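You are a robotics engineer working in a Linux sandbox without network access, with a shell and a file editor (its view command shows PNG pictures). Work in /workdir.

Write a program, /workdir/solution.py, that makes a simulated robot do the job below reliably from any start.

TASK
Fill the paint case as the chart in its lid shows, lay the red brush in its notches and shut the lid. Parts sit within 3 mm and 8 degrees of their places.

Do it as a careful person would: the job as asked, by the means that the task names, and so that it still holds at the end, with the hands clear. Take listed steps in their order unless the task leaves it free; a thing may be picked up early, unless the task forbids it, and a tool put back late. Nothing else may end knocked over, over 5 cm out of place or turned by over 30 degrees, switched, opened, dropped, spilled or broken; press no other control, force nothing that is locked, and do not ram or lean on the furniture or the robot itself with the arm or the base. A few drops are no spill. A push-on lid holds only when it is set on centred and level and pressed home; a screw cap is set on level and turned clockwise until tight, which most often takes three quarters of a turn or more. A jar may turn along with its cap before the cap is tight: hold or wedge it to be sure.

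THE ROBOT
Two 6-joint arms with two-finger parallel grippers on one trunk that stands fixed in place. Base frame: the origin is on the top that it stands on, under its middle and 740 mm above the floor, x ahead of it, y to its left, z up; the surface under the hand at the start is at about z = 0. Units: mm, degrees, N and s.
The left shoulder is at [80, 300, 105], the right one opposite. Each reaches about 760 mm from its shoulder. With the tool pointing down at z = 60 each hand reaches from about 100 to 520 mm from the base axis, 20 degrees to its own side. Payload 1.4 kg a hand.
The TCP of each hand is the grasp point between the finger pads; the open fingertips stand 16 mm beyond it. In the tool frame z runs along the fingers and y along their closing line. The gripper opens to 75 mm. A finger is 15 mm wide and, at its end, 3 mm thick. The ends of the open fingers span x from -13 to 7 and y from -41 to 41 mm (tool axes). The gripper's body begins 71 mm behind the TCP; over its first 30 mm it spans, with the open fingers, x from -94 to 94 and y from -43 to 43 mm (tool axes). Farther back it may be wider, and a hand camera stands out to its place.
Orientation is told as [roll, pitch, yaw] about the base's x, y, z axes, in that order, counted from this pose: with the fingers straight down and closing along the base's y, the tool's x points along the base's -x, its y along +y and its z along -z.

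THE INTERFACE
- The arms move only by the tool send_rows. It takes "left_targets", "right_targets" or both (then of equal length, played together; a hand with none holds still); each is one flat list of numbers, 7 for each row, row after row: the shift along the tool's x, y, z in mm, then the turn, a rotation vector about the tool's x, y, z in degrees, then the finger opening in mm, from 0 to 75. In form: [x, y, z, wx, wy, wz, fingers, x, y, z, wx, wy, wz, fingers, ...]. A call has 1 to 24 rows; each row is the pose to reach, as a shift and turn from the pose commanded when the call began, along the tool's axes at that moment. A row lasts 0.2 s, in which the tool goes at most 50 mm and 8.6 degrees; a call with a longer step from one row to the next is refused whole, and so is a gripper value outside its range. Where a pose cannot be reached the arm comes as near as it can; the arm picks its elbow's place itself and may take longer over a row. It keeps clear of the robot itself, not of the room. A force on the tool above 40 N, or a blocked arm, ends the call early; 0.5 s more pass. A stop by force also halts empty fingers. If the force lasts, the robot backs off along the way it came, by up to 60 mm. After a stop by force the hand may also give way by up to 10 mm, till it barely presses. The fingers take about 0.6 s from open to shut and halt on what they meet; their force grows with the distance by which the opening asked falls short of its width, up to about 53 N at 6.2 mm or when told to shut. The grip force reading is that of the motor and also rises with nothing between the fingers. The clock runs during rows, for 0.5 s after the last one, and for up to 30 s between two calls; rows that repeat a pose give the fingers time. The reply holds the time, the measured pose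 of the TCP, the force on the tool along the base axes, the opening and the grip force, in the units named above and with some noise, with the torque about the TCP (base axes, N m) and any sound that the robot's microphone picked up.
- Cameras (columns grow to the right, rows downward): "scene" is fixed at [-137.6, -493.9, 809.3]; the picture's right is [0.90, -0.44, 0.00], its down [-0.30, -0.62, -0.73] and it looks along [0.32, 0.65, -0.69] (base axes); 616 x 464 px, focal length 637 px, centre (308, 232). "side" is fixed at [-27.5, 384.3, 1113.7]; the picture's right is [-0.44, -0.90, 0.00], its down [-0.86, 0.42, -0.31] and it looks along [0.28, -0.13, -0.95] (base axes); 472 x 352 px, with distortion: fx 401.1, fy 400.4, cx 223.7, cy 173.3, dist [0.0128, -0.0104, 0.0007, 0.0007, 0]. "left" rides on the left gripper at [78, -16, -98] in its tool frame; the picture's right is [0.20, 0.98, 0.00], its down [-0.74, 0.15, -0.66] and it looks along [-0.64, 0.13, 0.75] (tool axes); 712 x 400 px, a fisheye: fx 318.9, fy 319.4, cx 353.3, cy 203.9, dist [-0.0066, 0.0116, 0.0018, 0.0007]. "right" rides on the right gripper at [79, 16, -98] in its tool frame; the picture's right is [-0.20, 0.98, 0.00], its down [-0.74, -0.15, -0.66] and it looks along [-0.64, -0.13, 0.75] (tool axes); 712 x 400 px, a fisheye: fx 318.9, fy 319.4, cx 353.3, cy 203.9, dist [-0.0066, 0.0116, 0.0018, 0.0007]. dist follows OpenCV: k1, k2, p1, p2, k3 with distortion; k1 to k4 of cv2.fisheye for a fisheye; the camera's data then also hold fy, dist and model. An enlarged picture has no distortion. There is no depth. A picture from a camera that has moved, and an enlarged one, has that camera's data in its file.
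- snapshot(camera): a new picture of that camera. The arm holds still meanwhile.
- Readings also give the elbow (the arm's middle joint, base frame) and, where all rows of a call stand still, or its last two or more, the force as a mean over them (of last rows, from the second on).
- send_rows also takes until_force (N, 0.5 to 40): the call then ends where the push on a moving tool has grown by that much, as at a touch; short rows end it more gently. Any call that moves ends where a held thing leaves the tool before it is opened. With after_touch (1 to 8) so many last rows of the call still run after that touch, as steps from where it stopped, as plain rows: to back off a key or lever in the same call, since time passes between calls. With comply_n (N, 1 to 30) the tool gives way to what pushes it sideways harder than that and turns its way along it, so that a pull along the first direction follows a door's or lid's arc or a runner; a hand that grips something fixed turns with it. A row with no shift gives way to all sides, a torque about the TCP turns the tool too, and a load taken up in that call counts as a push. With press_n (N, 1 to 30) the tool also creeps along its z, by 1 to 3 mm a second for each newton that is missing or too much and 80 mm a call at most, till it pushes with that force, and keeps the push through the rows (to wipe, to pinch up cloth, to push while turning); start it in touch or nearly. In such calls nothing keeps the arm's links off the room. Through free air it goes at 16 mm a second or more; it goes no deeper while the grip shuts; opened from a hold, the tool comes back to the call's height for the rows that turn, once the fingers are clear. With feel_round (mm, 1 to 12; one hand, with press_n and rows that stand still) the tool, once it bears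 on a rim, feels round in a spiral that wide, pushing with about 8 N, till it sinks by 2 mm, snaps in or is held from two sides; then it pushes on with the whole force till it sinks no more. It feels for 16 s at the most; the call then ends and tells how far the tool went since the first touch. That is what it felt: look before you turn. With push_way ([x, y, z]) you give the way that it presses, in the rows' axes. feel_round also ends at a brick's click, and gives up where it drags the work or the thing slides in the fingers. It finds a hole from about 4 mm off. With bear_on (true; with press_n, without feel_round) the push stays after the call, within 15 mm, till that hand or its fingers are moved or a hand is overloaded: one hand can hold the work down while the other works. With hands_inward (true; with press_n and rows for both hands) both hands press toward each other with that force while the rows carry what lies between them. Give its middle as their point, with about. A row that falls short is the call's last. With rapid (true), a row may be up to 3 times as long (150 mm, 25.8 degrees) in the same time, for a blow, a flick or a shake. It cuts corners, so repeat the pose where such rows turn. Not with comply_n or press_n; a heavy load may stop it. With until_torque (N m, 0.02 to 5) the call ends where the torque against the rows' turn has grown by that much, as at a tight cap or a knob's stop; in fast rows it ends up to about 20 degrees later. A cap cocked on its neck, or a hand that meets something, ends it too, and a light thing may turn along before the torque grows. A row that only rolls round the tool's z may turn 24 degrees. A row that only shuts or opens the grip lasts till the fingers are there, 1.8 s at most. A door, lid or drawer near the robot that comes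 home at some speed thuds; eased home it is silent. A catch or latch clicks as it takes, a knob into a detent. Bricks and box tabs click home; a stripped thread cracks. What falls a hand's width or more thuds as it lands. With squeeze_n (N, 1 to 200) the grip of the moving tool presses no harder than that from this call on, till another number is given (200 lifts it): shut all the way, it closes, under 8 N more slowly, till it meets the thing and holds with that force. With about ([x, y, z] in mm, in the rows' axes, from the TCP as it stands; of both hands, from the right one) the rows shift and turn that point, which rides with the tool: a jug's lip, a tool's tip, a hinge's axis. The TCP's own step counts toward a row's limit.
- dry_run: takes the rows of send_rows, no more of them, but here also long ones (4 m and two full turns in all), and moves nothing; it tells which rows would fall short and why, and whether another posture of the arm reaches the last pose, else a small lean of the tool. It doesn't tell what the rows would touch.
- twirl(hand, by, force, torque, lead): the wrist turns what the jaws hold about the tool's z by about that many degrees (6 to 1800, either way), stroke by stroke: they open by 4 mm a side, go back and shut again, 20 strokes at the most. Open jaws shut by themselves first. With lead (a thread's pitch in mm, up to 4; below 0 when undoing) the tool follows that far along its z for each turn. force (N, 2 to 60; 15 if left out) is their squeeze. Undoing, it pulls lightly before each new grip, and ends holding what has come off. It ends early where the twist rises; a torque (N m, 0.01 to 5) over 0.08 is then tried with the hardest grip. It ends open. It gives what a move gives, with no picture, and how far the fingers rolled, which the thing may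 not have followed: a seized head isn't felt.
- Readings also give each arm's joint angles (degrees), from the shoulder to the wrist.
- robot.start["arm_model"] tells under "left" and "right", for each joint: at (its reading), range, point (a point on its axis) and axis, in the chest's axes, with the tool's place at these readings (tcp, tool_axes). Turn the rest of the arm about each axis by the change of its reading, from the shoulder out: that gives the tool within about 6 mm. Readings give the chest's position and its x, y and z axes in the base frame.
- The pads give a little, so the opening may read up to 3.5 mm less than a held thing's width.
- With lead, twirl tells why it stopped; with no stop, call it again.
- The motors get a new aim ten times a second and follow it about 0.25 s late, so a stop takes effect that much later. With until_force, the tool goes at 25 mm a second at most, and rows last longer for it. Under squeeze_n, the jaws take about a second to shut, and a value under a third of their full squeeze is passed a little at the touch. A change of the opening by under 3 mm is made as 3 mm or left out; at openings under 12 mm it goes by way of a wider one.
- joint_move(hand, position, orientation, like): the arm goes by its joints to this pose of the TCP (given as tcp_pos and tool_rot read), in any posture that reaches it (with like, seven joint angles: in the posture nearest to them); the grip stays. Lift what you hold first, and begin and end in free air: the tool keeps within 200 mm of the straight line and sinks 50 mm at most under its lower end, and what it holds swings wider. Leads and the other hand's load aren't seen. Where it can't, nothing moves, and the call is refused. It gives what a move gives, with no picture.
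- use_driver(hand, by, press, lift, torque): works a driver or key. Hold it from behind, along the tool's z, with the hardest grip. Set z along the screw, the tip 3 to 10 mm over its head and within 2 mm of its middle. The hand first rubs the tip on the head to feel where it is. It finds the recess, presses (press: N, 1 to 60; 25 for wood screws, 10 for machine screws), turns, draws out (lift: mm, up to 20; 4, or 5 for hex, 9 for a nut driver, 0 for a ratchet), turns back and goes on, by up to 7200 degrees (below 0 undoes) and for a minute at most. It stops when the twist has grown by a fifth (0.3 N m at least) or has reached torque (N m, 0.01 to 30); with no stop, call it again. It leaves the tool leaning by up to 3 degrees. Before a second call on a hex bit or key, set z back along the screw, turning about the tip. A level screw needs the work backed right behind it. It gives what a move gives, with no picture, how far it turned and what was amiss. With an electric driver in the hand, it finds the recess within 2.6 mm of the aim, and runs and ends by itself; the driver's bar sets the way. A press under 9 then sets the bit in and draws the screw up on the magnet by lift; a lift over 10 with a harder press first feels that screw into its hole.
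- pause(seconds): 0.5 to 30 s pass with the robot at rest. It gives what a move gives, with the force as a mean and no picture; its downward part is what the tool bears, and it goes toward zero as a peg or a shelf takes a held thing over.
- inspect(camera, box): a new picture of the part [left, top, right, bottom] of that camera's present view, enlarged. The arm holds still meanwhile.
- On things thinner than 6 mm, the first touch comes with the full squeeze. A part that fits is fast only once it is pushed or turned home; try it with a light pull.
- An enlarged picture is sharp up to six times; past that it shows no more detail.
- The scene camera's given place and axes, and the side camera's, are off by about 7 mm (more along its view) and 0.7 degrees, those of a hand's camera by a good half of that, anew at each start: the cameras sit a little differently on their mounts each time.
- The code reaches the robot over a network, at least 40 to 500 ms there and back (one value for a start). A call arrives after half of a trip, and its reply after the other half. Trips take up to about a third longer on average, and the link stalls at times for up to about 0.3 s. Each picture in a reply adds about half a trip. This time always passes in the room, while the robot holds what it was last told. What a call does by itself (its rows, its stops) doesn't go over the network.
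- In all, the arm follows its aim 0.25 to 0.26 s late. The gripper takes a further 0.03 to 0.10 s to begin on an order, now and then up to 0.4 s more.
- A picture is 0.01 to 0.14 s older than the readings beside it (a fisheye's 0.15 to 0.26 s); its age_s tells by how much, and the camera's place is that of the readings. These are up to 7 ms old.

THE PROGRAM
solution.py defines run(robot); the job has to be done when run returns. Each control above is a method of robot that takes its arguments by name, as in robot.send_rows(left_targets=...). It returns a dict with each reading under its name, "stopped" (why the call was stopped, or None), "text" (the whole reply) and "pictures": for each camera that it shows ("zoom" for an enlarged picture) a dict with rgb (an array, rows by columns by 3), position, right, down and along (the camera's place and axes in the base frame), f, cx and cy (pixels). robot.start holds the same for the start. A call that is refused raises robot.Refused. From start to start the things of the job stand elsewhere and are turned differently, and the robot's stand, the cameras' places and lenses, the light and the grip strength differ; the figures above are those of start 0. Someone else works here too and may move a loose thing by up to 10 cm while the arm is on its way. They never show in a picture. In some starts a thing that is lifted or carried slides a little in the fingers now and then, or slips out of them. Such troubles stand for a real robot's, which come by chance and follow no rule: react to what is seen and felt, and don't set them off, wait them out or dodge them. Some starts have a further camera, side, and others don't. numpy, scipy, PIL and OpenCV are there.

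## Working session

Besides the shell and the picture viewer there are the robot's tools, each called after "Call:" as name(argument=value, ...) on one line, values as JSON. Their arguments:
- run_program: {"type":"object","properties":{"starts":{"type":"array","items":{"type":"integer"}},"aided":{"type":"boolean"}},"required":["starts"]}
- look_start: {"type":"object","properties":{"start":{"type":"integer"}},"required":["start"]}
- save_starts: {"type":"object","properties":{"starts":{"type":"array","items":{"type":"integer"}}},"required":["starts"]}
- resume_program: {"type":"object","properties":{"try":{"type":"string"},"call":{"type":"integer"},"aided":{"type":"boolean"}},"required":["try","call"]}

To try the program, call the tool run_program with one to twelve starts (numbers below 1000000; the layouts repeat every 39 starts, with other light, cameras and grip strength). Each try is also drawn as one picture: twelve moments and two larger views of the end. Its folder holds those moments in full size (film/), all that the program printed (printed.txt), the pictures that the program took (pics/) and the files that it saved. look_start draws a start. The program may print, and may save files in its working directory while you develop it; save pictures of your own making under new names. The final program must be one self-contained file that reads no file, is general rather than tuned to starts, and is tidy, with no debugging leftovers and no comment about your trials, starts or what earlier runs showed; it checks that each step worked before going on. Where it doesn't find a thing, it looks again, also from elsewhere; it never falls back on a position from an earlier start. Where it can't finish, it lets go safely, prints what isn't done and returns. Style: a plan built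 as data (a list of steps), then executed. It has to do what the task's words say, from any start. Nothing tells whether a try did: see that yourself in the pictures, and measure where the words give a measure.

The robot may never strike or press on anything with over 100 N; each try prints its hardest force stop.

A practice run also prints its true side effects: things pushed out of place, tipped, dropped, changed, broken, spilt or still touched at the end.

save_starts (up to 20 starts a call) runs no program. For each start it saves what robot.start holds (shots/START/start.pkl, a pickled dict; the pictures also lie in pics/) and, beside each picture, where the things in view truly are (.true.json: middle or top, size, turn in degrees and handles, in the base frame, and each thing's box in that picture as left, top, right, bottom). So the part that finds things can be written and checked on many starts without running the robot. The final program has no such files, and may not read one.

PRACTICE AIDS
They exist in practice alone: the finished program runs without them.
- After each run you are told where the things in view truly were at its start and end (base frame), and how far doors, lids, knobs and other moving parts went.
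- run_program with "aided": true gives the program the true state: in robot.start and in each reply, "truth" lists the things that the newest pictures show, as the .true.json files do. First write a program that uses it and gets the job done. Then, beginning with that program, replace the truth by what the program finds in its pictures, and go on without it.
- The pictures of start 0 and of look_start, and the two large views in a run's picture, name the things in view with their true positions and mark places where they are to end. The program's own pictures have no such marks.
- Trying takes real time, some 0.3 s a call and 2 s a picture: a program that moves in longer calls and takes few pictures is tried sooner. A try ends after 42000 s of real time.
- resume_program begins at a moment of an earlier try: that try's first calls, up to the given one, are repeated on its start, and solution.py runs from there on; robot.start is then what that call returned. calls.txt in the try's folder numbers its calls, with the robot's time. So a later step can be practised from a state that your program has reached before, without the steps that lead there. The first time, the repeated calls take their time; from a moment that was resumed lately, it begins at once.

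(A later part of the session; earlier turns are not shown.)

```bash
cd /workdir; cat src/30_picture.py src/40_models.py src/45_table.py
```

```text
# ---------------------------------------------------------------------------
# Pictures
# ---------------------------------------------------------------------------

TABLE_TINT = np.exp([-0.12, 0.0, -0.22])
GREEN, WOOD, WHITE, RED, NOT_GREEN, NOT_RED = range(6)


def ramp(value, zero, one):
    return np.clip((value - zero) / (one - zero), 0, 1)


def tints(rgb):
    """Greenness and warmth of colours: the sum and the difference of log(G/B) and log(G/R)."""
    r, g, b = np.moveaxis(np.log(rgb + 3), -1, 0)
    return 2 * g - r - b, r - b


def table_gain(rgb, fallback):
    """Channel gains that give the table top its known tint, which takes the camera's colour cast out."""
    pixels = cv2.blur(rgb, (3, 3))[::4, ::4].reshape(-1, 3)
    green, warm = tints(pixels)
    table = (np.abs(green - 0.33) < 0.07) & (np.abs(warm - 0.1) < 0.22) & (pixels[:, 1] > 50)
    if table.mean() < 0.1:
        return fallback
    return (TABLE_TINT / np.median(pixels[table] / pixels[table, 1:2], 0)).astype(np.float32)


class Picture:
    """An image with its lens; pose is the camera's frame (x right, y down, z along the view), good to skew."""

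    def __init__(self, data, gain=np.ones(3, np.float32), skew=1.0):
        self.skew = np.radians(skew)
        rgb = np.asarray(data["rgb"], np.float32)
        self.gain = table_gain(rgb, gain)
        self.rgb = rgb * self.gain
        self.size = np.array(self.rgb.shape[1::-1])
        self.focal = np.array([data["f"], data.get("fy", data["f"])], float)
        self.centre = np.array([data["cx"], data["cy"]], float) - 0.5
        self.model, self.dist = data.get("model"), data.get("dist")
        axes = np.column_stack([data["right"], data["down"], data["along"]])
        self.pose = frame(Rotation.from_matrix(axes).as_matrix(), data["position"])
        self.hidden = np.zeros(self.rgb.shape[:2], np.uint8)

    @cached_property
    def kinds(self):
        """For each pixel, from 0 to 1: how much it looks like each of the kinds GREEN to NOT_RED."""
        rgb = cv2.GaussianBlur(self.rgb, (0, 0), 0.8)
        green, warm = tints(rgb)
        table = ramp(np.abs(green - 0.34), 0.17, 0.1) * ramp(np.abs(warm - 0.1), 0.36, 0.24)
        wood = ramp(warm, 0.42, 0.6) * ramp(warm, 2.0, 1.6) * ramp(green, -0.35, -0.2) * ramp(green, 0.6, 0.4)
        white = ramp(np.abs(green), 0.22, 0.14) * ramp(np.abs(warm - 0.12), 0.5, 0.35) * ramp(rgb[..., 1], 50, 75)
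        red = ramp(green, -0.4, -0.7) * ramp(warm, 0.5, 0.8)
        return np.stack([table, wood, white, red, 1 - table, 1 - red])

    def project(self, points):
        """Pixels of points given in the camera's frame; points behind it land far outside."""
        depth = points[..., 2:]
        xy = points[..., :2] / np.maximum(depth, 1e-3)
        if self.model == "fisheye":
            r = norm(xy)[..., None] + 1e-9
            a = np.arctan(r)
            xy = xy / r * a * (1 + sum(k * a ** (2 * n + 2) for n, k in enumerate(self.dist)))
            depth = np.where(a < 1.13, depth, -1)
        elif self.model == "radial":
            r = np.minimum(norm(xy)[..., None], 1.0)
            xy = xy * (1 + self.dist[0] * r ** 2 + self.dist[1] * r ** 4)
        return np.where(depth > 1, np.clip(xy * self.focal + self.centre, -2e4, 2e4), -2e4)

    def pixels(self, points):
        return self.project(apply(inv(self.pose), points))

    def rays(self, pixels):
        """Directions in the camera's frame."""
        xy = (np.asarray(pixels, float) - self.centre) / self.focal
        if self.model == "fisheye":
            r = norm(xy)[..., None] + 1e-9
            a = r
            for _ in range(4):
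                a = r / (1 + sum(k * a ** (2 * n + 2) for n, k in enumerate(self.dist)))
            xy = xy / r * np.tan(np.minimum(a, 1.5))
        return np.concatenate([xy, np.ones(xy.shape[:-1] + (1,))], -1)

    def on_plane(self, pixels, z):
        d = self.rays(pixels) @ self.pose[:3, :3].T
        return self.pose[:3, 3] + d * ((z - self.pose[2, 3]) / np.minimum(d[..., 2:], -1e-3))

    def shows(self, pixels, border=2):
        inside = ((pixels >= border) & (pixels < self.size - 1 - border)).all(-1)
        at = np.where(inside[..., None], pixels, 0).astype(int)
        return inside & (self.hidden[at[..., 1], at[..., 0]] == 0)

    def sample(self, pixels, image=None):
        image = self.rgb if image is None else image
        at = np.asarray(pixels, np.float32).reshape(-1, 2)
        padded = np.zeros((len(at) // 1024 * 1024 + 1024, 2), np.float32)
        padded[:len(at)] = at
        values = cv2.remap(image, padded.reshape(-1, 1024, 2), None, cv2.INTER_LINEAR, borderMode=cv2.BORDER_REPLICATE)
        return values.reshape((-1,) + image.shape[2:])[:len(at)].reshape(np.shape(pixels)[:-1] + image.shape[2:])

    def hide(self, points, grow=0):
        """Mark what a convex body covers as hidden; its points are given in the camera's frame."""
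        pixels = self.project(points[points[:, 2] > 12])
        pixels = pixels[(np.abs(pixels) < 1.9e4).all(1)]
        if len(pixels) > 2:
            hull = cv2.convexHull(np.round(pixels).astype(np.int32))
            cv2.fillConvexPoly(self.hidden, hull, 1)
            if grow:
                cv2.polylines(self.hidden, [hull], True, 1, 2 * int(np.ceil(grow)))

    def hide_balls(self, centres, radii):
        """Mark what balls cover as hidden; their centres are given in the base frame."""
        local = apply(inv(self.pose), centres)
        for at, point, radius in zip(self.project(local), local, radii):
            if np.abs(at).max() < 3000 and point[2] > radius:
                size = self.focal[0] * (radius / (norm(point) if self.model == "fisheye" else point[2]) + self.skew)
                cv2.circle(self.hidden, (int(at[0]), int(at[1])), int(size), 1, -1)

    def sharpness(self, points):
        """Pixels to a millimetre at these points."""
        return self.focal[0] / norm(points - self.pose[:3, 3])

    def doubt(self, points):
        """How far off (mm) a point on the table may be placed by this picture."""
        way = self.pose[:3, 3] - points
        return 3 + self.skew * norm(way) ** 2 / np.maximum(way[..., 2], 1)

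    def eye(self, pose):
        """The camera's place in the frame of a thing."""
        return (inv(pose) @ self.pose)[..., :3, 3]


# ---------------------------------------------------------------------------
# Rough search: a thing is a set of marks, rows of point, kind, gain if it matches and loss if not
# ---------------------------------------------------------------------------

def marks(points, kind, gain=1.0, loss=1.0):
    points = np.asarray(points, float).reshape(-1, 3)
    return np.hstack([points, np.tile((kind, gain, loss), (len(points), 1))])


def likeness(picture, poses, thing, solids=()):
    """For each pose in the base frame: the marks' score, and the most that those in view could score."""
    pixels = picture.project(apply(inv(picture.pose) @ poses, thing[:, :3]))
    shown = picture.shows(pixels, 0) & in_sight(thing[:, :3], picture.eye(poses)[..., None, :], solids)
    at = np.where(shown[..., None], pixels + 0.5, 0).astype(int)
    match = picture.kinds[thing[:, 3].astype(int), at[..., 1], at[..., 0]]
    return (shown * (match * (thing[:, 4] + thing[:, 5]) - thing[:, 5])).sum(-1), shown @ thing[:, 4]


def match(picture, poses, thing, solids=(), least=0.5):
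    """The share of the best possible score; marks out of view count as misses if less than `least` are in view."""
    score, most = likeness(picture, poses, thing, solids)
    return score / np.maximum(most, least * thing[:, 4].sum())


def moves(reach, step, turn, turn_step):
    """Level shifts and turns that fill a disc and a fan."""
    def both_ways(limit, stride):
        return stride * np.arange(-int(limit / stride), int(limit / stride) + 1)
    x, y, yaw = grid(both_ways(reach, step), both_ways(reach, step), both_ways(turn, turn_step)).T
    return frame(rot(2, yaw), np.column_stack([x, y, 0 * x]))[np.hypot(x, y) <= 1.2 * reach]


def seek(score, guess, stages, keep=1):
    """Search round the guess in ever finer stages of moves; the best poses, best first."""
    poses = guess.reshape(-1, 4, 4)
    for stage in stages:
        poses = (poses[:, None] @ stage).reshape(-1, 4, 4)
        values = np.concatenate([score(poses[k:k + 2000]) for k in range(0, len(poses), 2000)])
        stride = np.diff(np.unique(np.round(stage[:, 0, 3], 3)), append=np.inf)[0]
        best = []
        while len(best) < keep and values.max() > -np.inf:
            best.append(poses[values.argmax()])
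            alike = np.abs(wrap(yaw_of(poses) - yaw_of(best[-1]))) < 25
            values[alike & (norm(poses[:, :2, 3] - best[-1][:2, 3]) < 2.5 * stride)] = -np.inf
        poses = np.array(best)
    return poses


# ---------------------------------------------------------------------------
# Fine fit: a thing is a set of edges, rows of point, direction, outward direction and kind
# ---------------------------------------------------------------------------

ANY_EDGE, WHITE_ENDS, WHITE_BEGINS, WOOD_ENDS, DARK_ENDS, RED_ENDS = range(6)
EDGE_COLOURS = np.array([(0, 0, 0), (0.4, 0, -1.0), (0.25, 0.4, 0.35), (-0.8, 0.8, 0), (0.3, 0.4, 0.3),
                         (-0.45, 0.85, 0)], np.float32)


def edge_points(a, b, outward, step, kind):
    """Rows along a straight edge, short of its ends."""
    a, b = np.asarray(a, float), np.asarray(b, float)
    count = max(2, int(round(norm(b - a) / step)))
    points = a + np.outer((np.arange(count) + 1.0) / (count + 1), b - a)
    return np.hstack([points, np.tile(np.r_[unit(b - a), outward, kind], (count, 1))])


def outline(low, high, radius, eye, step, kind):
    """Edges along the silhouette of a box with rounded edges."""
    centre, half = np.add(high, low) / 2, np.subtract(high, low) / 2 - radius
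    rows = [np.zeros((0, 10))]
    for axis in range(3):
        along, first, second = np.roll(np.eye(3), -axis, 0)
        for u, v in itertools.product((first, -first), (second, -second)):
            middle = centre + (u + v) * half
            if ((eye - middle) @ u > radius) != ((eye - middle) @ v > radius) and half[axis] > step:
                outward = unit(np.cross(along, eye - middle))
                outward *= np.sign(outward @ (u + v))
                middle = middle + radius * outward
                rows.append(edge_points(middle - along * half, middle + along * half, outward, step, kind))
    return np.vstack(rows)


def find_edges(picture, pose, edges, reach):
    """Search across the edges of a thing (pose: thing to camera). Gives pixels, normals and weights."""
    at = picture.project(apply(pose, edges[:, :3]))
    along = unit(picture.project(apply(pose, edges[:, :3] + 0.3 * edges[:, 3:6])) - at)
    outward = picture.project(apply(pose, edges[:, :3] + 0.3 * edges[:, 6:9])) - at
    normal = along[:, ::-1] * (-1, 1)
    normal *= np.sign((normal * outward).sum(1))[:, None]
    offsets = np.arange(-np.ceil(reach) - 3, np.ceil(reach) + 3.1, 0.5)
    across = at[:, None] + offsets[:, None] * normal[:, None]
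    values = sum(picture.sample(across + k * along[:, None]) for k in (-1.5, 0, 1.5)) / 3
    slope = ndimage.gaussian_filter1d(values, 2.0, axis=1, order=1)
    kind = edges[:, 9].astype(int)
    strength = (slope * EDGE_COLOURS[kind][:, None]).sum(2)
    size = norm(slope) / 2
    strength = np.where((kind == ANY_EDGE)[:, None] | (kind == WHITE_BEGINS)[:, None] & (strength > 0), size, strength)
    inner = strength[:, 1:-1]
    peak = (inner >= strength[:, :-2]) & (inner > strength[:, 2:]) & (np.abs(offsets[1:-1]) <= reach + 0.5)
    score = np.where(peak, inner * np.exp(-0.5 * (offsets[1:-1] / reach) ** 2), 0)
    k, rows = score.argmax(1) + 1, np.arange(len(edges))
    left, middle, right = strength[rows, k - 1], strength[rows, k], strength[rows, k + 1]
    nudge = np.clip(0.5 * (left - right) / np.minimum(left - 2 * middle + right, -1e-6), -1, 1)
    found = at + (offsets[k] + 0.5 * nudge)[:, None] * normal
    weight = ramp(middle / (values.max((1, 2)) + 20), 0.005, 0.015) * (score.max(1) > 0)
    return found, normal, np.where(picture.shows(at, 4), weight * picture.shows(found, 4), np.nan)


@dataclass
class Fit:
    pose: np.ndarray
    found: float = 0.0
    shown: int = 0
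    covariance: np.ndarray = None

    @property
    def share(self):
        return self.found / max(self.shown, 1)


def fit_edges(picture, guess, edges_from, reaches, spread, prior=None):
    """Move a thing (base frame) till its edges lie on the picture's, held to the prior within the spread."""
    pose = inv(picture.pose) @ guess
    prior = pose if prior is None else inv(picture.pose) @ prior
    stiffness = np.diag(1 / np.square(spread))
    probes = from_vector(np.eye(6) * 0.01)
    for reach in reaches:
        edges = edges_from(inv(pose)[:3, 3])
        found, normal, weight = find_edges(picture, pose, edges, reach)
        shown = ~np.isnan(weight)
        points, found, normal, weight = edges[shown, :3], found[shown], normal[shown], weight[shown]
        scale = max(0.7, reach / 2.5)

        def misses(p):
            return ((picture.project(apply(p, points)) - found) * normal).sum(-1)

        for _ in range(3):
            miss = misses(pose)
            slopes = (misses(pose @ probes) - miss).T / 0.01
            w = weight / (1 + (miss / scale) ** 2) ** 2 / scale ** 2
            information = slopes.T @ (slopes * w[:, None]) + stiffness
            pull = slopes.T @ (w * miss) + stiffness @ to_vector(inv(prior) @ pose)
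            pose = pose @ from_vector(-np.linalg.solve(information, pull))
    return Fit(picture.pose @ pose, weight @ (np.abs(misses(pose)) < 1.2), len(points), np.linalg.inv(information))


# ---------------------------------------------------------------------------
# How the things look
# ---------------------------------------------------------------------------

HERE = np.eye(4)
PAN_MARKS = np.vstack([
    marks(grid((-8, 0, 8), (-14, -5, 5, 14), (15.2,)), NOT_GREEN),
    marks([loop(12.1, 18.1, z, 10) for z in (3, 10)], WHITE),
    marks([loop(16, 22, z, 12) for z in (0, 15)], GREEN, 0.4, 0.4)])
PAN_SOLID = [pan_block(HERE)]
BLOB_CORE = marks(grid((-6, 0, 6), (-6, 0, 6), (15,)), NOT_GREEN)
BLOB_RING = marks(apply(frame(rot(2, np.arange(0, 360, 30))), [(34, 0, 7)]), GREEN, 1.0, 0.0)
BRUSH_MARKS = np.vstack([
    marks(line((-73, 0, 0), (FERRULE_X - 3, 0, 0), 5), RED),
    marks(grid(np.linspace(-70, 60, 10), (-11, 11), (0,)), NOT_RED, 0.2, 1.0),
    marks(grid((-92, -84, 37, 44, 51), (0,), (0,)), NOT_RED, 0.4, 1.0),
    marks(grid((38, 46, 54, 68), (0,), (0,)), NOT_GREEN, 0.7, 0.7),
    marks(grid((-90, -70, 70, 90), (-22, 22), (0,)), GREEN, 0.3, 0.0)])


def paint_edges(eye, step):
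    x, y = PAINT_HALF
    return outline((-x, -y, PAINT_Z[0]), (x, y, PAINT_Z[1]), 0.0, eye, step, WHITE_BEGINS)


def pan_edges(eye, painted=True):
    """The outline of a pan, and of its paint unless that faces away or is as white as the pan."""
    body = outline(PAN * (-0.5, -0.5, 0), (PAN[0] / 2, PAN[1] / 2, PAINT_Z[0]), PAN_ROUND, eye, 1.5, ANY_EDGE)
    return np.vstack([body, paint_edges(eye, 1.5)]) if painted and eye[2] > PAN[2] else body


def brush_edges(eye):
    """The outline of the red handle."""
    toward = unit(eye * (0, 1, 1))
    across = np.cross((1, 0, 0), toward)
    rows = [edge_points((-62, 0, 0) + s * BRUSH_RADIUS * across, (FERRULE_X, 0, 0) + s * BRUSH_RADIUS * across,
                        s * across, 2, RED_ENDS) for s in (1, -1)]
    for x, radius, outward in ((FERRULE_X, BRUSH_RADIUS - 0.2, 1), (-BRUSH_HALF, 1.5 * (eye[0] < -BRUSH_HALF), -1)):
        middle = (x, 0, 0) + radius * toward
        rows.append(edge_points(middle - 1.3 * across, middle + 1.3 * across, (outward, 0, 0), 0.25, RED_ENDS))
    return np.vstack(rows)


def seated_blocks(filled, pad):
    return [pan_block(shift(*WELLS[k], FLOOR_Z), pad) for k in filled]


def well_edges(x, y):
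    """The upper edges of a well's four walls."""
    half = np.r_[WELL_HALF, 0]
    rows = []
    for inward in np.array([(1, 0, 0), (-1, 0, 0), (0, 1, 0), (0, -1, 0)]):
        middle, along = (x, y, TRAY_Z) - inward * half, np.cross(inward, (0, 0, 1)) * half
        rows.append(edge_points(middle - along, middle + along, inward, 4, WHITE_ENDS))
    return np.vstack(rows)


WELL_EDGES = [well_edges(*well) for well in WELLS]


def case_edges(filled, lid, eye):
    """The edges of the white tray and the case's outline, as far as the eye sees them."""
    rows = []
    for k in set(range(len(WELLS))) - set(filled):
        top, foot = WELL_EDGES[k].copy(), WELL_EDGES[k].copy()
        top[:, 2] -= 0.15 * (((eye - top[:, :3]) * top[:, 6:9]).sum(1) > 0)
        foot[:, 2] = FLOOR_Z
        mouth = foot[:, :3] + (eye - foot[:, :3]) * (TRAY_Z - FLOOR_Z) / (eye[2] - FLOOR_Z)
        rows += [top, foot[(np.abs(mouth[:, :2] - WELLS[k]) < np.subtract(WELL_HALF, 0.8)).all(1)]]
    side, front, back = TRAY
    rows += [edge_points((s * side, front, TRAY_Z), (s * side, back, TRAY_Z), (s, 0, 0), 4, WHITE_ENDS) for s in (-1, 1)]
    rows.append(edge_points((-side, back, TRAY_Z), (side, back, TRAY_Z), (0, 1, 0), 4, WHITE_ENDS))
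    z = FLOOR_Z if eye[1] < front else TRAY_Z
    rows.append(edge_points((-side, front, z), (side, front, z), (0, -1, 0), 4, WHITE_ENDS))
    rim = outline((-CASE_HALF[0], -CASE_HALF[1], TRAY_Z - 11), (*CASE_HALF, TRAY_Z + 0.5), 1.0, eye, 8, WOOD_ENDS)
    edges = np.vstack(rows + [rim[rim[:, 1] < CASE_HALF[1] - 5]])
    covers = seated_blocks(filled, 1.5) + [Box(b.pose, b.half, 1.5) for b in notch_blocks(HERE)]
    rows = [edges[in_sight(edges[:, :3], eye, covers)]]
    for seat in (np.r_[WELLS[k], FLOOR_Z] for k in filled):
        rows.append(paint_edges(eye - seat, 7) + np.r_[seat, np.zeros(7)])
    edges = np.vstack(rows)
    return edges[in_sight(edges[:, :3], eye, lid_blocks(HERE, lid))]


def finger_edges(opening):
    """The outline of the open fingers' ends as the hand's camera sees it."""
    rows = []
    for s in (1, -1):
        inner = s * opening / 2
        rows += [edge_points((6.8, inner + s * 2.0, 15), (6.8, inner + s * 7.4, -12), (1, s, 0), 1.5, DARK_ENDS),
                 edge_points((-5.3, inner, 15), (-26.5, inner, -11.5), (-1, -s, 0), 2, DARK_ENDS),
                 edge_points((4, inner, 15.5), (-5, inner, 15.2), (0, -s, 0), 1, DARK_ENDS),
                 edge_points((6.8, inner + s * 1.1, 14.7), (6.8, inner + s * 2.1, 14.7), (1, 0, 1), 0.2, DARK_ENDS)]
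    return np.vstack(rows)


CASE_SOLID = [block(HERE, (-CASE_HALF[0], -CASE_HALF[1], 0), (*CASE_HALF, TRAY_Z - 1))]


def tray_marks(filled):
    """Marks on the tray, in its empty wells and on the wood round it, and on the table outside."""
    side, front, back = TRAY
    bars = [(35.0 * k + 1.5 * np.sign(k) * (abs(k) == 3), y, TRAY_Z) for k in range(-3, 4) for y in (-24, -4, 32, 52)]
    bands = grid(np.linspace(-105, 105, 13), (-36.5, 14, 67), (TRAY_Z,))
    wells = [(x + dx, y + dy, TRAY_Z - 1) for k, (x, y) in enumerate(WELLS) if k not in filled
             for dx, dy in grid((-6, 6), (-11, 11))]
    channel = grid((-100, -75, -55, -20, 0, 20, 55, 75, 100), (-52, -66), (TRAY_Z - 1,))
    outside = loop(CASE_HALF[0] + 16, CASE_HALF[1] + 16, 0, 25)
    return np.vstack([marks(bars, WHITE), marks(bands, WHITE), marks(wells, WOOD), marks(channel, WOOD),
                      marks(loop(side + 3.5, back + 3.5, TRAY_Z, 25), WOOD),
                      marks(outside[outside[:, 1] < CASE_HALF[1]], GREEN, 0.4, 0.8)])


def shut_edges(eye):
    return outline((-CASE_HALF[0], -CASE_HALF[1], 0), (*CASE_HALF, HINGE[2] + LID_OUTER), 1.0, eye, 4, WOOD_ENDS)


SHUT_MARKS = np.vstack([marks(grid(np.linspace(-116, 116, 14), np.linspace(-74, 74, 9), (HINGE[2] + LID_OUTER + 1,)), WOOD),
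                        marks(loop(CASE_HALF[0] + 7, CASE_HALF[1] + 7, HINGE[2] + LID_OUTER, 10), GREEN, 1.0, 0.3)])


# ---------------------------------------------------------------------------
# The table top
# ---------------------------------------------------------------------------

def disc(radius):
    return cv2.getStructuringElement(cv2.MORPH_ELLIPSE, (2 * int(round(radius)) + 1,) * 2)


class Table:
    """A map of where the top was seen bare. As an obstacle, it is every wide patch that was not: walls, the leaflet."""

    STEP = 5.0
    XS, YS = np.arange(-450, 950, STEP), np.arange(-950, 950, STEP)
    CELLS = grid(XS, YS, (0,)).reshape(len(XS), len(YS), 3)
    TALL, WIDE = 275.0, 150.0
    top = np.inf

    def __init__(self):
        self.bare = np.zeros(self.CELLS.shape[:2], bool)
        self.unseen = np.ones(self.bare.shape)
        self.to_tall = self.to_wall = self.to_edge = np.zeros(self.bare.shape)

    def add(self, picture, blockers):
        """Note the bare table that a picture shows, and where it shows something else."""
        green = cv2.morphologyEx(np.uint8(picture.kinds[GREEN] > 0.5), cv2.MORPH_CLOSE, disc(2))
        sure = cv2.erode(green, disc(0.7 * picture.skew * picture.focal[0]))
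        pixels = picture.pixels(self.CELLS)
        shown = picture.shows(pixels) & (picture.doubt(self.CELLS) < 40)
        cells, pixels = self.CELLS[shown], pixels[shown]
        self.bare[shown] |= picture.sample(pixels, sure) > 0
        plain = ramp(picture.sharpness(cells), 0.35, 0.7) * in_sight(cells, picture.pose[:3, 3], blockers)
        self.unseen[shown] *= 1 - plain * np.where(picture.sample(pixels, green) > 0, 0.98, 0.65)

    def under(self, boxes, margin):
        mask = np.zeros(self.bare.shape, np.uint8)
        for box in boxes:
            corners = (box.corners()[:, 1::-1] - (self.YS[0], self.XS[0])) / self.STEP
            cv2.fillConvexPoly(mask, cv2.convexHull(np.round(corners).astype(np.int32)), 1)
        return cv2.dilate(mask, disc(margin / self.STEP)) > 0

    def update(self, known):
        """Work the distances out anew; known are boxes that account for what is not bare."""
        _, labels, stats, _ = cv2.connectedComponentsWithStats(np.uint8(self.bare))
        low = self.bare & (stats[labels, cv2.CC_STAT_AREA] * self.STEP ** 2 > 4000) | self.under(known, 15)
        table = cv2.fillConvexPoly(np.zeros(low.shape, np.uint8), cv2.convexHull(cv2.findNonZero(np.uint8(low))), 1)
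        room = np.maximum.accumulate(table[::-1])[::-1]
        doubtful = np.uint8(~low & (room == table))
        wide = cv2.morphologyEx(doubtful, cv2.MORPH_OPEN, disc(self.WIDE / 2 / self.STEP))
        tall = doubtful & cv2.dilate(wide, disc(0.22 * self.WIDE / self.STEP))
        self.to_tall, self.to_wall, self.to_edge = self._signed(1 - tall), self._signed(room), self._signed(table)

    def _signed(self, free):
        inside, outside = (cv2.distanceTransform(mask, cv2.DIST_L2, 5) for mask in (free, 1 - free))
        return self.STEP * (inside - outside)

    def at(self, values, points):
        index = (points[..., :2] - (self.XS[0], self.YS[0])) / self.STEP + 0.5
        index = np.clip(index, 0, np.subtract(values.shape, 1)).astype(int)
        return values[index[..., 0], index[..., 1]]

    def distance(self, points):
        beside, above = self.at(self.to_tall, points), points[..., 2] - self.TALL
        tall = np.where((beside > 0) & (above > 0), np.hypot(beside, above), np.maximum(beside, above))
        return np.minimum(tall, self.at(self.to_wall, points))
```

```bash
cd /workdir; cat src/47_find.py src/50_arm.py src/52_parts.py
```

```text
# ---------------------------------------------------------------------------
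# Finding things in a picture
# ---------------------------------------------------------------------------

NEAR_STAGES = [moves(15, 3, 4, 2), moves(2, 1, 1, 1)]
FINE_STAGES = [moves(4, 4, 3, 3), moves(3, 1, 2, 1)]
ON_TABLE = (9, 9, 4, 3, 3, 6)
TABLE_SHADE, PAINT_SHEEN, PAPER = 0.72, 0.06, (1.02, 0.92, 0.86)


def reaches(picture, pose, slack):
    """Ever shorter search lengths (pixels) for a thing whose guess may be slack mm off."""
    first = max(3.0, slack * picture.sharpness(pose[:3, 3]))
    return (*np.geomspace(first, 2, 2 + int(2.2 * np.log(first / 2))), 2)


def level_frames(points, yaws=(0,)):
    return frame(rot(2, np.asarray(yaws, float))[None], np.asarray(points)[:, None]).reshape(-1, 4, 4)


def peaks(poses, values, least, apart, most):
    """The best poses that score at least so much and lie well apart."""
    values, best = values.copy(), []
    while len(best) < most and len(values) and values.max() >= least:
        best.append(poses[values.argmax()])
        values[norm(poses[:, :2, 3] - best[-1][:2, 3]) < apart] = -np.inf
    return best


def scored(score, poses):
    return np.concatenate([score(poses[k:k + 3000]) for k in range(0, len(poses), 3000)] + [[]])


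def fit_case(picture, guess, filled, lid, slack=3.0):
    """The case's fit near a guess, or None if the picture does not bear it out."""
    fit = fit_edges(picture, guess, lambda eye: case_edges(filled, lid, eye), reaches(picture, guess, slack), [9] * 6)
    if fit.share < 0.62 or fit.found < 70 or tilt_of(fit.pose) > 9 or abs(fit.pose[2, 3]) > 30:
        return None
    solids = CASE_SOLID + lid_blocks(HERE, lid) + seated_blocks(filled, 1.0)
    return fit if match(picture, fit.pose[None], tray_marks(filled), solids, 0.15)[0] > 0.45 else None


def find_case(picture, guesses, stages, filled, lid):
    """Search for the case from a set of level guesses."""
    thing, solids = tray_marks(filled), CASE_SOLID + lid_blocks(HERE, lid)[:1]

    def score(poses):
        return likeness(picture, poses, thing, solids)[0]

    if len(guesses) > 300:
        guesses = guesses[np.argsort(scored(lambda poses: likeness(picture, poses, thing[::5])[0], guesses))[-300:]]
    fits = [fit_case(picture, pose, filled, lid, 5.0) for pose in seek(score, guesses, stages, 4)]
    return max(filter(None, fits), key=lambda fit: fit.found * fit.share, default=None)


def fit_pan(picture, guess, slack=3.0, spread=ON_TABLE):
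    """A pan's fit near a guess, or None. White paint shows no edge, so it is also tried without."""
    for painted in (True, False):
        fit = fit_edges(picture, guess, partial(pan_edges, painted=painted), reaches(picture, guess, slack), spread)
        if fit.share > 0.62 and fit.found > 22:
            return fit
    return None


def find_pans(picture, places):
    """Fits of the pans that stand upright on the table at any of these places."""
    def score(poses):
        return match(picture, poses, PAN_MARKS, PAN_SOLID)

    places = places[picture.shows(picture.pixels(places), 0) & (picture.sharpness(places) > 0.42)]
    poses = level_frames(places)
    poses = poses[scored(lambda some: match(picture, some, BLOB_CORE), poses) > 0.5]
    poses = poses[scored(lambda some: match(picture, some, BLOB_RING), poses) > 0.45]
    poses = level_frames(poses[:, :3, 3], range(0, 180, 20))
    fits = []
    for pose in peaks(poses, scored(score, poses), 0.3, 26, 24):
        pose = seek(score, pose, [moves(3, 1.5, 12, 4)])[0]
        fit = fit_pan(picture, pose)
        if fit and score(fit.pose[None])[0] > 0.4:
            fits.append(fit)
    return fits


def find_lodged_pan(picture, case, seat):
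    """The frame, in the case's, of a pan in or on the rim of a well, or None."""
    def edges(guess, painted):
        def above_tray(eye):
            rows = pan_edges(eye, painted)
            return rows[apply(guess, rows[:, :3])[:, 2] > TRAY_Z + 3]
        return above_tray

    leans = [(0, 0, 0, 0, 0, 0), (0, 0, 5, 0, 0, 0)] + [v for s in (1, -1) for v in (
        (0, 0, 2.5, 8 * s, 0, 0), (0, 0, 2.5, 0, 12 * s, 0))]
    for painted in (True, False):
        fits = [fit_edges(picture, case @ guess, edges(guess, painted), reaches(picture, case @ guess, 1.5),
                          (2, 2, 2, 3, 3, 3)) for guess in seat @ from_vector(leans)]
        best = max(fits, key=lambda fit: fit.share + 0.08 * (fit is fits[0]))
        if best.share > 0.6 and best.found > 15:
            return inv(case) @ best.pose
    return None


def sits(pan, seat):
    off = inv(seat) @ pan
    return norm(off[:2, 3]) < 2.5 and off[2, 3] < 1.9 and tilt_of(off) < 4.5


def fit_brush(picture, guess, slack=4.0, spread=(9, 9, 2, 0.1, 1, 6)):
    fit = fit_edges(picture, guess, brush_edges, reaches(picture, guess, slack), spread)
    return fit if fit.share > 0.7 and fit.found > 25 else None


def find_brush(picture, heights):
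    """The fit of a brush that lies level at one of these heights, or None."""
    def score(poses):
        return match(picture, poses, BRUSH_MARKS, least=0.8)

    red = np.argwhere((picture.kinds[RED] > 0.7) & (picture.hidden == 0))[:, ::-1]
    fits = []
    for z in heights if len(red) else ():
        places = picture.on_plane(red, z)
        places = np.unique(np.round(places[picture.sharpness(places) > 0.42] / (5, 5, 0.5)) * (5, 5, 0.5), axis=0)
        poses = level_frames(places, range(0, 360, 6)) @ shift((BRUSH_HALF - FERRULE_X) / 2)
        for pose in peaks(poses, scored(score, poses), 0.45, 60, 2):
            fit = fit_brush(picture, seek(score, pose, [moves(5, 1, 4, 1)])[0])
            if fit:
                fits.append((score(fit.pose[None])[0] + fit.share, fit))
    rating, fit = max(fits, key=lambda rated: rated[0], default=(0, None))
    return fit if rating > 1.45 else None


def find_shut_case(picture, guess):
    """The fit of the case with its lid down, or None."""
    guess = seek(lambda poses: likeness(picture, poses, SHUT_MARKS)[0], guess, [moves(40, 4, 9, 3), moves(3, 1, 2, 1)])[0]
    fit = fit_edges(picture, guess, shut_edges, reaches(picture, guess, 6), (9, 9, 2, 1, 1, 5))
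    covered = match(picture, fit.pose[None], SHUT_MARKS[SHUT_MARKS[:, 3] == WOOD], least=0.3)[0] > 0.7
    return fit if covered and fit.share > 0.65 and fit.found > 30 and tilt_of(fit.pose) < 3 else None


def colour_at(picture, points, least=0.5):
    """The median colour at those of the points that the picture shows, if enough of them."""
    pixels = picture.pixels(points)
    shown = picture.shows(pixels)
    return np.median(picture.sample(pixels[shown]), 0) if shown.mean() >= least else None


def pan_colour(picture, pose):
    """The paint's colour as it would be on white paper, judged by the table round the pan."""
    paint = colour_at(picture, apply(pose, grid(np.linspace(-6, 6, 5), np.linspace(-11, 11, 7), (PAN[2],))))
    pixels = picture.pixels(apply(level(pose), np.vstack([loop(12 + d, 18 + d, 0, 5) for d in (10, 18)])))
    pixels = pixels[picture.shows(pixels) & (picture.sample(pixels, picture.kinds[GREEN]) > 0.7)]
    if paint is None or len(pixels) < 8:
        return None
    return paint / np.percentile(picture.sample(pixels)[:, 1], 65) * TABLE_SHADE - PAINT_SHEEN


def swatch_colour(picture, case, k):
    """A swatch's colour against that of the paper beside it."""
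    swatch = lid_frame(case, LID_OPEN) @ shift(*SWATCHES[k])
    if unit(picture.eye(swatch))[2] > -0.4:
        return None
    ink = colour_at(picture, apply(swatch, grid(np.linspace(-7, 7, 5), np.linspace(-11, 11, 7), (0,))), 0.7)
    paper = colour_at(picture, apply(swatch, grid((-17.5, 17.5), np.linspace(-12, 12, 7), (0,))))
    if ink is None or paper is None or abs(tints(paper)[0]) > 0.2 or paper[1] < 50:
        return None
    return ink / paper * PAPER


# ---------------------------------------------------------------------------
# Driving one arm
# ---------------------------------------------------------------------------

class Setback(Exception):
    """A step did not go as planned; it may be tried again after a fresh look."""


RIGHT_MOUNT = from_vector([78.5, 16.2, -97.8, -29.5, -36.28, 96.85])
MOUNT = {"right": RIGHT_MOUNT, "left": np.diag([1, -1, 1, 1.0]) @ RIGHT_MOUNT @ np.diag([-1, 1, 1, 1.0])}
OPEN = 75.0


def finger_hulls(opening):
    """Convex pieces of the gripper, in the tool frame."""
    hulls = [np.array([(x, s * (opening / 2 + y), z) for z, front, back, thick in pair
                       for x in (front, back) for y in (0, thick)])
             for s in (1, -1) for pair in zip(FINGER, FINGER[1:])]
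    return hulls + [grid((-96, 15), (-62, 62), (-56, -75))]


class Arm:
    """Poses given to and taken from an arm are true ones: the readings, corrected by learned joint offsets."""

    OFFSET_SPREAD = np.array([0.3, 0.8, 0.8, 2.0, 2.0, 2.0])

    def __init__(self, robot, side):
        self.robot, self.side = robot, side
        self.gain, self.mount, self.mount_known = np.ones(3, np.float32), MOUNT[side], False
        self.offsets, self.offset_covariance = np.zeros(6), np.diag(self.OFFSET_SPREAD ** 2)
        self.take_readings(robot.start)
        self.sent, self.opening = self.read, min(self.width, OPEN)
        self.load, self.at_lid = None, None
        self.lens = self.adopt(robot.start["pictures"][side])

    def take_readings(self, reply):
        roll, pitch, yaw = reply[self.side + "_tool_rot"]
        self.read = frame(rot(2, yaw) @ rot(1, pitch) @ rot(0, roll) @ TOOL_DOWN, reply[self.side + "_tcp_pos"])
        self.width = reply[self.side + "_width"]

    def offset(self, tools, offsets):
        return links_of(self.side, joints_of(self.side, tools) + offsets)[3]

    @property
    def tool(self):
        return self.offset(self.read, self.offsets)

    @property
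    def aim(self):
        return self.offset(self.sent, self.offsets)

    def shadow(self):
        """The strip of table under the arm."""
        base = arm_base(self.side)
        x, y = self.tool[:2, 3] - base[:2]
        return block(flat(*base[:2], np.degrees(np.arctan2(y, x))), (-90, -70, 0), (np.hypot(x, y), 70, 1))

    def hide_load(self, picture, pad):
        picture.hide(apply(inv(self.mount), self.load.part.block(self.load.held, pad).corners()), 1)

    def load_balls(self):
        return None if self.load is None else self.load.balls()

    def balls(self, tool=None):
        return arm_balls(self.side, joints_of(self.side, self.tool if tool is None else tool), self.width,
                         self.load_balls())

    def move(self, tools=None, opening=None, pace=1.0, rest=1, **options):
        """Pass through the tool frames; pace 1 is 10 mm or 2 degrees a row. opening may be given for each frame."""
        opening = np.clip(self.opening if opening is None else opening, 0, OPEN)
        rows, openings = [self.sent], np.atleast_1d(opening)
        if tools is not None:
            corners = np.concatenate([[self.sent], self.offset(np.reshape(tools, (-1, 4, 4)), -self.offsets)])
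            legs = to_vector(inv(corners[:-1]) @ corners[1:])
            times = np.r_[0, np.cumsum(np.maximum(norm(legs[:, :3]) / 10, norm(legs[:, 3:]) / 2) / pace + 1e-6)]
            places = np.interp(np.linspace(0, times[-1], int(times[-1]) + 2)[1:], times, np.arange(len(times)))
            leg = np.minimum(places.astype(int), len(legs) - 1)
            rows = list(corners[leg] @ from_vector(legs[leg] * (places - leg)[:, None]))
            openings = np.interp(places, np.arange(1, len(times)), np.broadcast_to(opening, len(legs)))
        self.play(rows + rows[-1:] * rest, np.r_[openings, [openings[-1]] * rest], **options)

    def play(self, rows, openings, **options):
        """Send poses, in the arm's own reckoning, one to a row."""
        for first in range(0, len(rows), 24):
            part, self.opening = np.array(rows[first:first + 24]), openings[first:first + 24][-1]
            targets = np.column_stack([to_vector(inv(self.sent) @ part), openings[first:first + 24]])
            reply = self.robot.send_rows(**{self.side + "_targets": targets.ravel().tolist()}, **options)
            self.take_readings(reply)
            astray = norm(self.read[:3, 3] - part[-1, :3, 3]) > 25
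            self.sent = self.read if reply["stopped"] or astray else part[-1]
            if reply["stopped"] or astray:
                raise Setback(reply["stopped"] or f"the {self.side} arm fell short of its aim")
            if self.load and self.width < self.load.width - 4:
                raise Setback(f"the {self.load.part.NAME} left the {self.side} hand")

    def settle(self, tool, way=(0, 0, -6.0)):
        """Arrive along the way with every joint turning, so that play and friction are taken up alike each time."""
        end = joints_of(self.side, tool)
        lead = joints_of(self.side, shift(*np.negative(way)) @ tool) - end
        lead = np.where(np.abs(lead) < 0.02, 1, np.sign(lead)) * np.maximum(np.abs(lead), (0.8, 0.6, 0.6, 1.1, 1.1, 1.1))
        start = links_of(self.side, end + lead)[3]
        count = int(max(norm(start[:3, 3] - self.aim[:3, 3]) / 15, norm(to_vector(inv(self.aim) @ start)[3:]) / 4)) + 1
        tools = [*between(self.aim, start, np.arange(1, count + 1) / count),
                 *links_of(self.side, end + np.outer((1, 0.65, 0.3, 0, 0), lead))[3]]
        self.play(list(self.offset(np.array(tools), -self.offsets)), np.full(len(tools), self.opening))

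    def lower(self, point, height, up):
        """Sink, by the readings, till a point in the tool's frame is down at a height along up."""
        for _ in range(3):
            left = apply(self.tool, point) @ up - height
            if left < 0.7:
                break
            self.move(shift(*-min(left, 8.0) * up) @ self.aim, pace=0.3)

    def look(self, at=None, half_width=200):
        """An enlarged picture from the hand's camera round a point, with the fingers marked as hidden."""
        self.lens.pose = self.tool @ self.mount
        middle = self.lens.centre if at is None else self.lens.pixels(np.array([at]))[0]
        half = np.minimum(half_width, self.lens.size / 2)
        middle = np.clip(middle, half, self.lens.size - half)
        box = np.round(np.r_[middle - half, middle + half]).astype(int).tolist()
        return self.adopt(self.robot.inspect(camera=self.side, box=box)["pictures"]["zoom"])

    def glance(self):
        reply = self.robot.snapshot(camera=self.side)
        self.take_readings(reply)
        return self.adopt(reply["pictures"][self.side])

    def adopt(self, data):
        picture = Picture(data, self.gain, 1.0 + 0.6 * np.sqrt(self.offset_covariance[3:5, 3:5].trace() / 2))
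        self.gain = picture.gain
        if not self.mount_known:
            self.find_mount(picture)
        picture.pose = self.tool @ self.mount
        for hull in finger_hulls(self.width):
            picture.hide(apply(inv(self.mount), hull), picture.focal[0] * (0.002 if self.mount_known else 0.04))
        return picture

    def find_mount(self, picture):
        """Find where the camera really sits on the hand from how it sees the open fingers."""
        if self.width < 55:
            return
        picture.pose = MOUNT[self.side]
        reaches = np.array((14, 9, 6, 4, 3, 2, 2)) * max(1, picture.focal[0] / 450)
        fits = [fit_edges(picture, shift(*picture.pose[:3, :3] @ seed), lambda eye: finger_edges(self.width), reaches,
                          (4, 4, 4, 0.4, 0.4, 0.4), HERE) for seed in grid((-3, 3), (0,), (-5, 5))]
        best = max(fits, key=lambda fit: fit.found)
        if best.share > 0.78 and best.shown > 60:
            self.mount, self.mount_known = inv(best.pose) @ picture.pose, True

    def learn_level(self, picture, fit, height=0.0):
        """Refine the joint offsets from a thing that lies flat at a known height; moves picture and fit along."""
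        in_tool = inv(self.tool) @ fit.pose

        def faults(offsets):
            pose = self.offset(self.read, offsets) @ in_tool
            return np.stack([pose[..., 2, 3] - height, -np.degrees(pose[..., 2, 1]), np.degrees(pose[..., 2, 0])], -1)

        fault = faults(self.offsets)
        slopes = (faults(self.offsets + 0.1 * np.eye(6)) - fault).T / 0.1
        covariance = self.offset_covariance + np.diag((0.06 * self.OFFSET_SPREAD) ** 2)
        noise = 9 * fit.covariance[2:5, 2:5] + np.diag([0.6, 0.25, 0.25]) ** 2
        spread = slopes @ covariance @ slopes.T + noise
        if fault @ np.linalg.solve(spread, fault) < 60:
            gain = covariance @ slopes.T @ np.linalg.inv(spread)
            self.offsets = self.offsets - gain @ fault
            self.offset_covariance = covariance - gain @ slopes @ covariance
            picture.pose, fit.pose = self.tool @ self.mount, self.tool @ in_tool


# ---------------------------------------------------------------------------
# The parts that are moved
# ---------------------------------------------------------------------------

def colour_gap(a, b):
    """How unlike two colours are; lightness counts less than tint, as shadows change it."""
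    d = np.log(np.asarray(a) + 0.2) - np.log(np.asarray(b) + 0.2)
    light = d.mean(-1, keepdims=True)
    return np.sqrt(((d - light) ** 2).sum(-1) + 0.6 * light[..., 0] ** 2)


def best_colour(readings):
    """The median of the sharpest few (sharpness, colour) readings."""
    return np.median([colour for _, colour in sorted(readings, key=lambda reading: -reading[0])[:5]], 0)


@dataclass
class Grip:
    """The tool's frame in a part's frame, the width between the pads, and how much such a grip is liked."""
    tool: np.ndarray
    width: float
    liking: float


def grip_frame(heading, pitch, lowest):
    """A tool frame with the pads' ends over the origin and the fingers' lowest corner at a height."""
    r = rot(2, heading) @ rot(1, pitch) @ TOOL_DOWN
    corners = np.array([(TIP_FRONT, 0, TIP_Z), (TIP_BACK, 0, TIP_Z), (-13, 0, 6)]) @ r.T
    x, y, _ = r @ (-1, 0, 12)
    return frame(r, (-x, -y, lowest - corners[:, 2].min()))


PITCHES = (-60, -50, -40, -30, -20, -10, 0, 10, 20, 30, 40)


@dataclass(eq=False)
class Pan:
    """pose is None while a hand holds it; doubt tells how far off it may be."""
    pose: np.ndarray
    doubt: float
    readings: list = field(default_factory=list)

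    NAME, SQUEEZE = "pan", 30
    BALLS = balls(grid((-12, 0, 12), (-18, 0, 18), (0, 15)), 0)
    block, fit = staticmethod(pan_block), staticmethod(fit_pan)

    @property
    def colour(self):
        return best_colour(self.readings)

    def grips(self):
        lowest = 7.0 if self.pose[2, 3] < 1.5 else 8.5
        return [Grip(grip_frame(90 * k, pitch, lowest), PAN[1 - k % 2], -2.0 * (k % 2) - 0.06 * abs(pitch + 5))
                for k in range(4) for pitch in PITCHES]

    def locate(self, picture):
        guess = seek(lambda poses: likeness(picture, poses, PAN_MARKS, PAN_SOLID)[0], self.pose,
                     [moves(9, 3, 10, 5), moves(2, 1, 4, 2)])[0] if self.pose[2, 3] < 1.5 else self.pose
        return fit_pan(picture, guess, 2.5, (5, 5, 5, 4, 4, 4))


@dataclass(eq=False)
class Brush:
    """Its x runs from the middle toward the bristles."""
    pose: np.ndarray
    doubt: float

    NAME, SQUEEZE = "brush", 20
    BALLS = balls(line((-74, 0, 0), (74, 0, 0), 12), BRUSH_RADIUS)
    block, fit = staticmethod(brush_block), staticmethod(fit_brush)

    def grips(self):
        lowest = -min(5.5, self.pose[2, 3] - 1.3)
        return [Grip(shift(x) @ grip_frame(heading, pitch, lowest), 2 * BRUSH_RADIUS, -0.06 * abs(pitch) - 0.1 * abs(x))
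                for heading in (0, 180) for pitch in PITCHES for x in (-15, 0, 15)]

    def locate(self, picture):
        guess = seek(lambda poses: likeness(picture, poses, BRUSH_MARKS)[0], self.pose,
                     [moves(10, 2, 6, 2), moves(2, 1, 1, 1)])[0]
        return fit_brush(picture, guess, 2.5)


@dataclass
class Load:
    """A part in a hand; held is its frame in the tool's."""
    part: object
    held: np.ndarray
    width: float

    def balls(self):
        return np.column_stack([apply(self.held, self.part.BALLS[:, :3]), self.part.BALLS[:, 3]])
```

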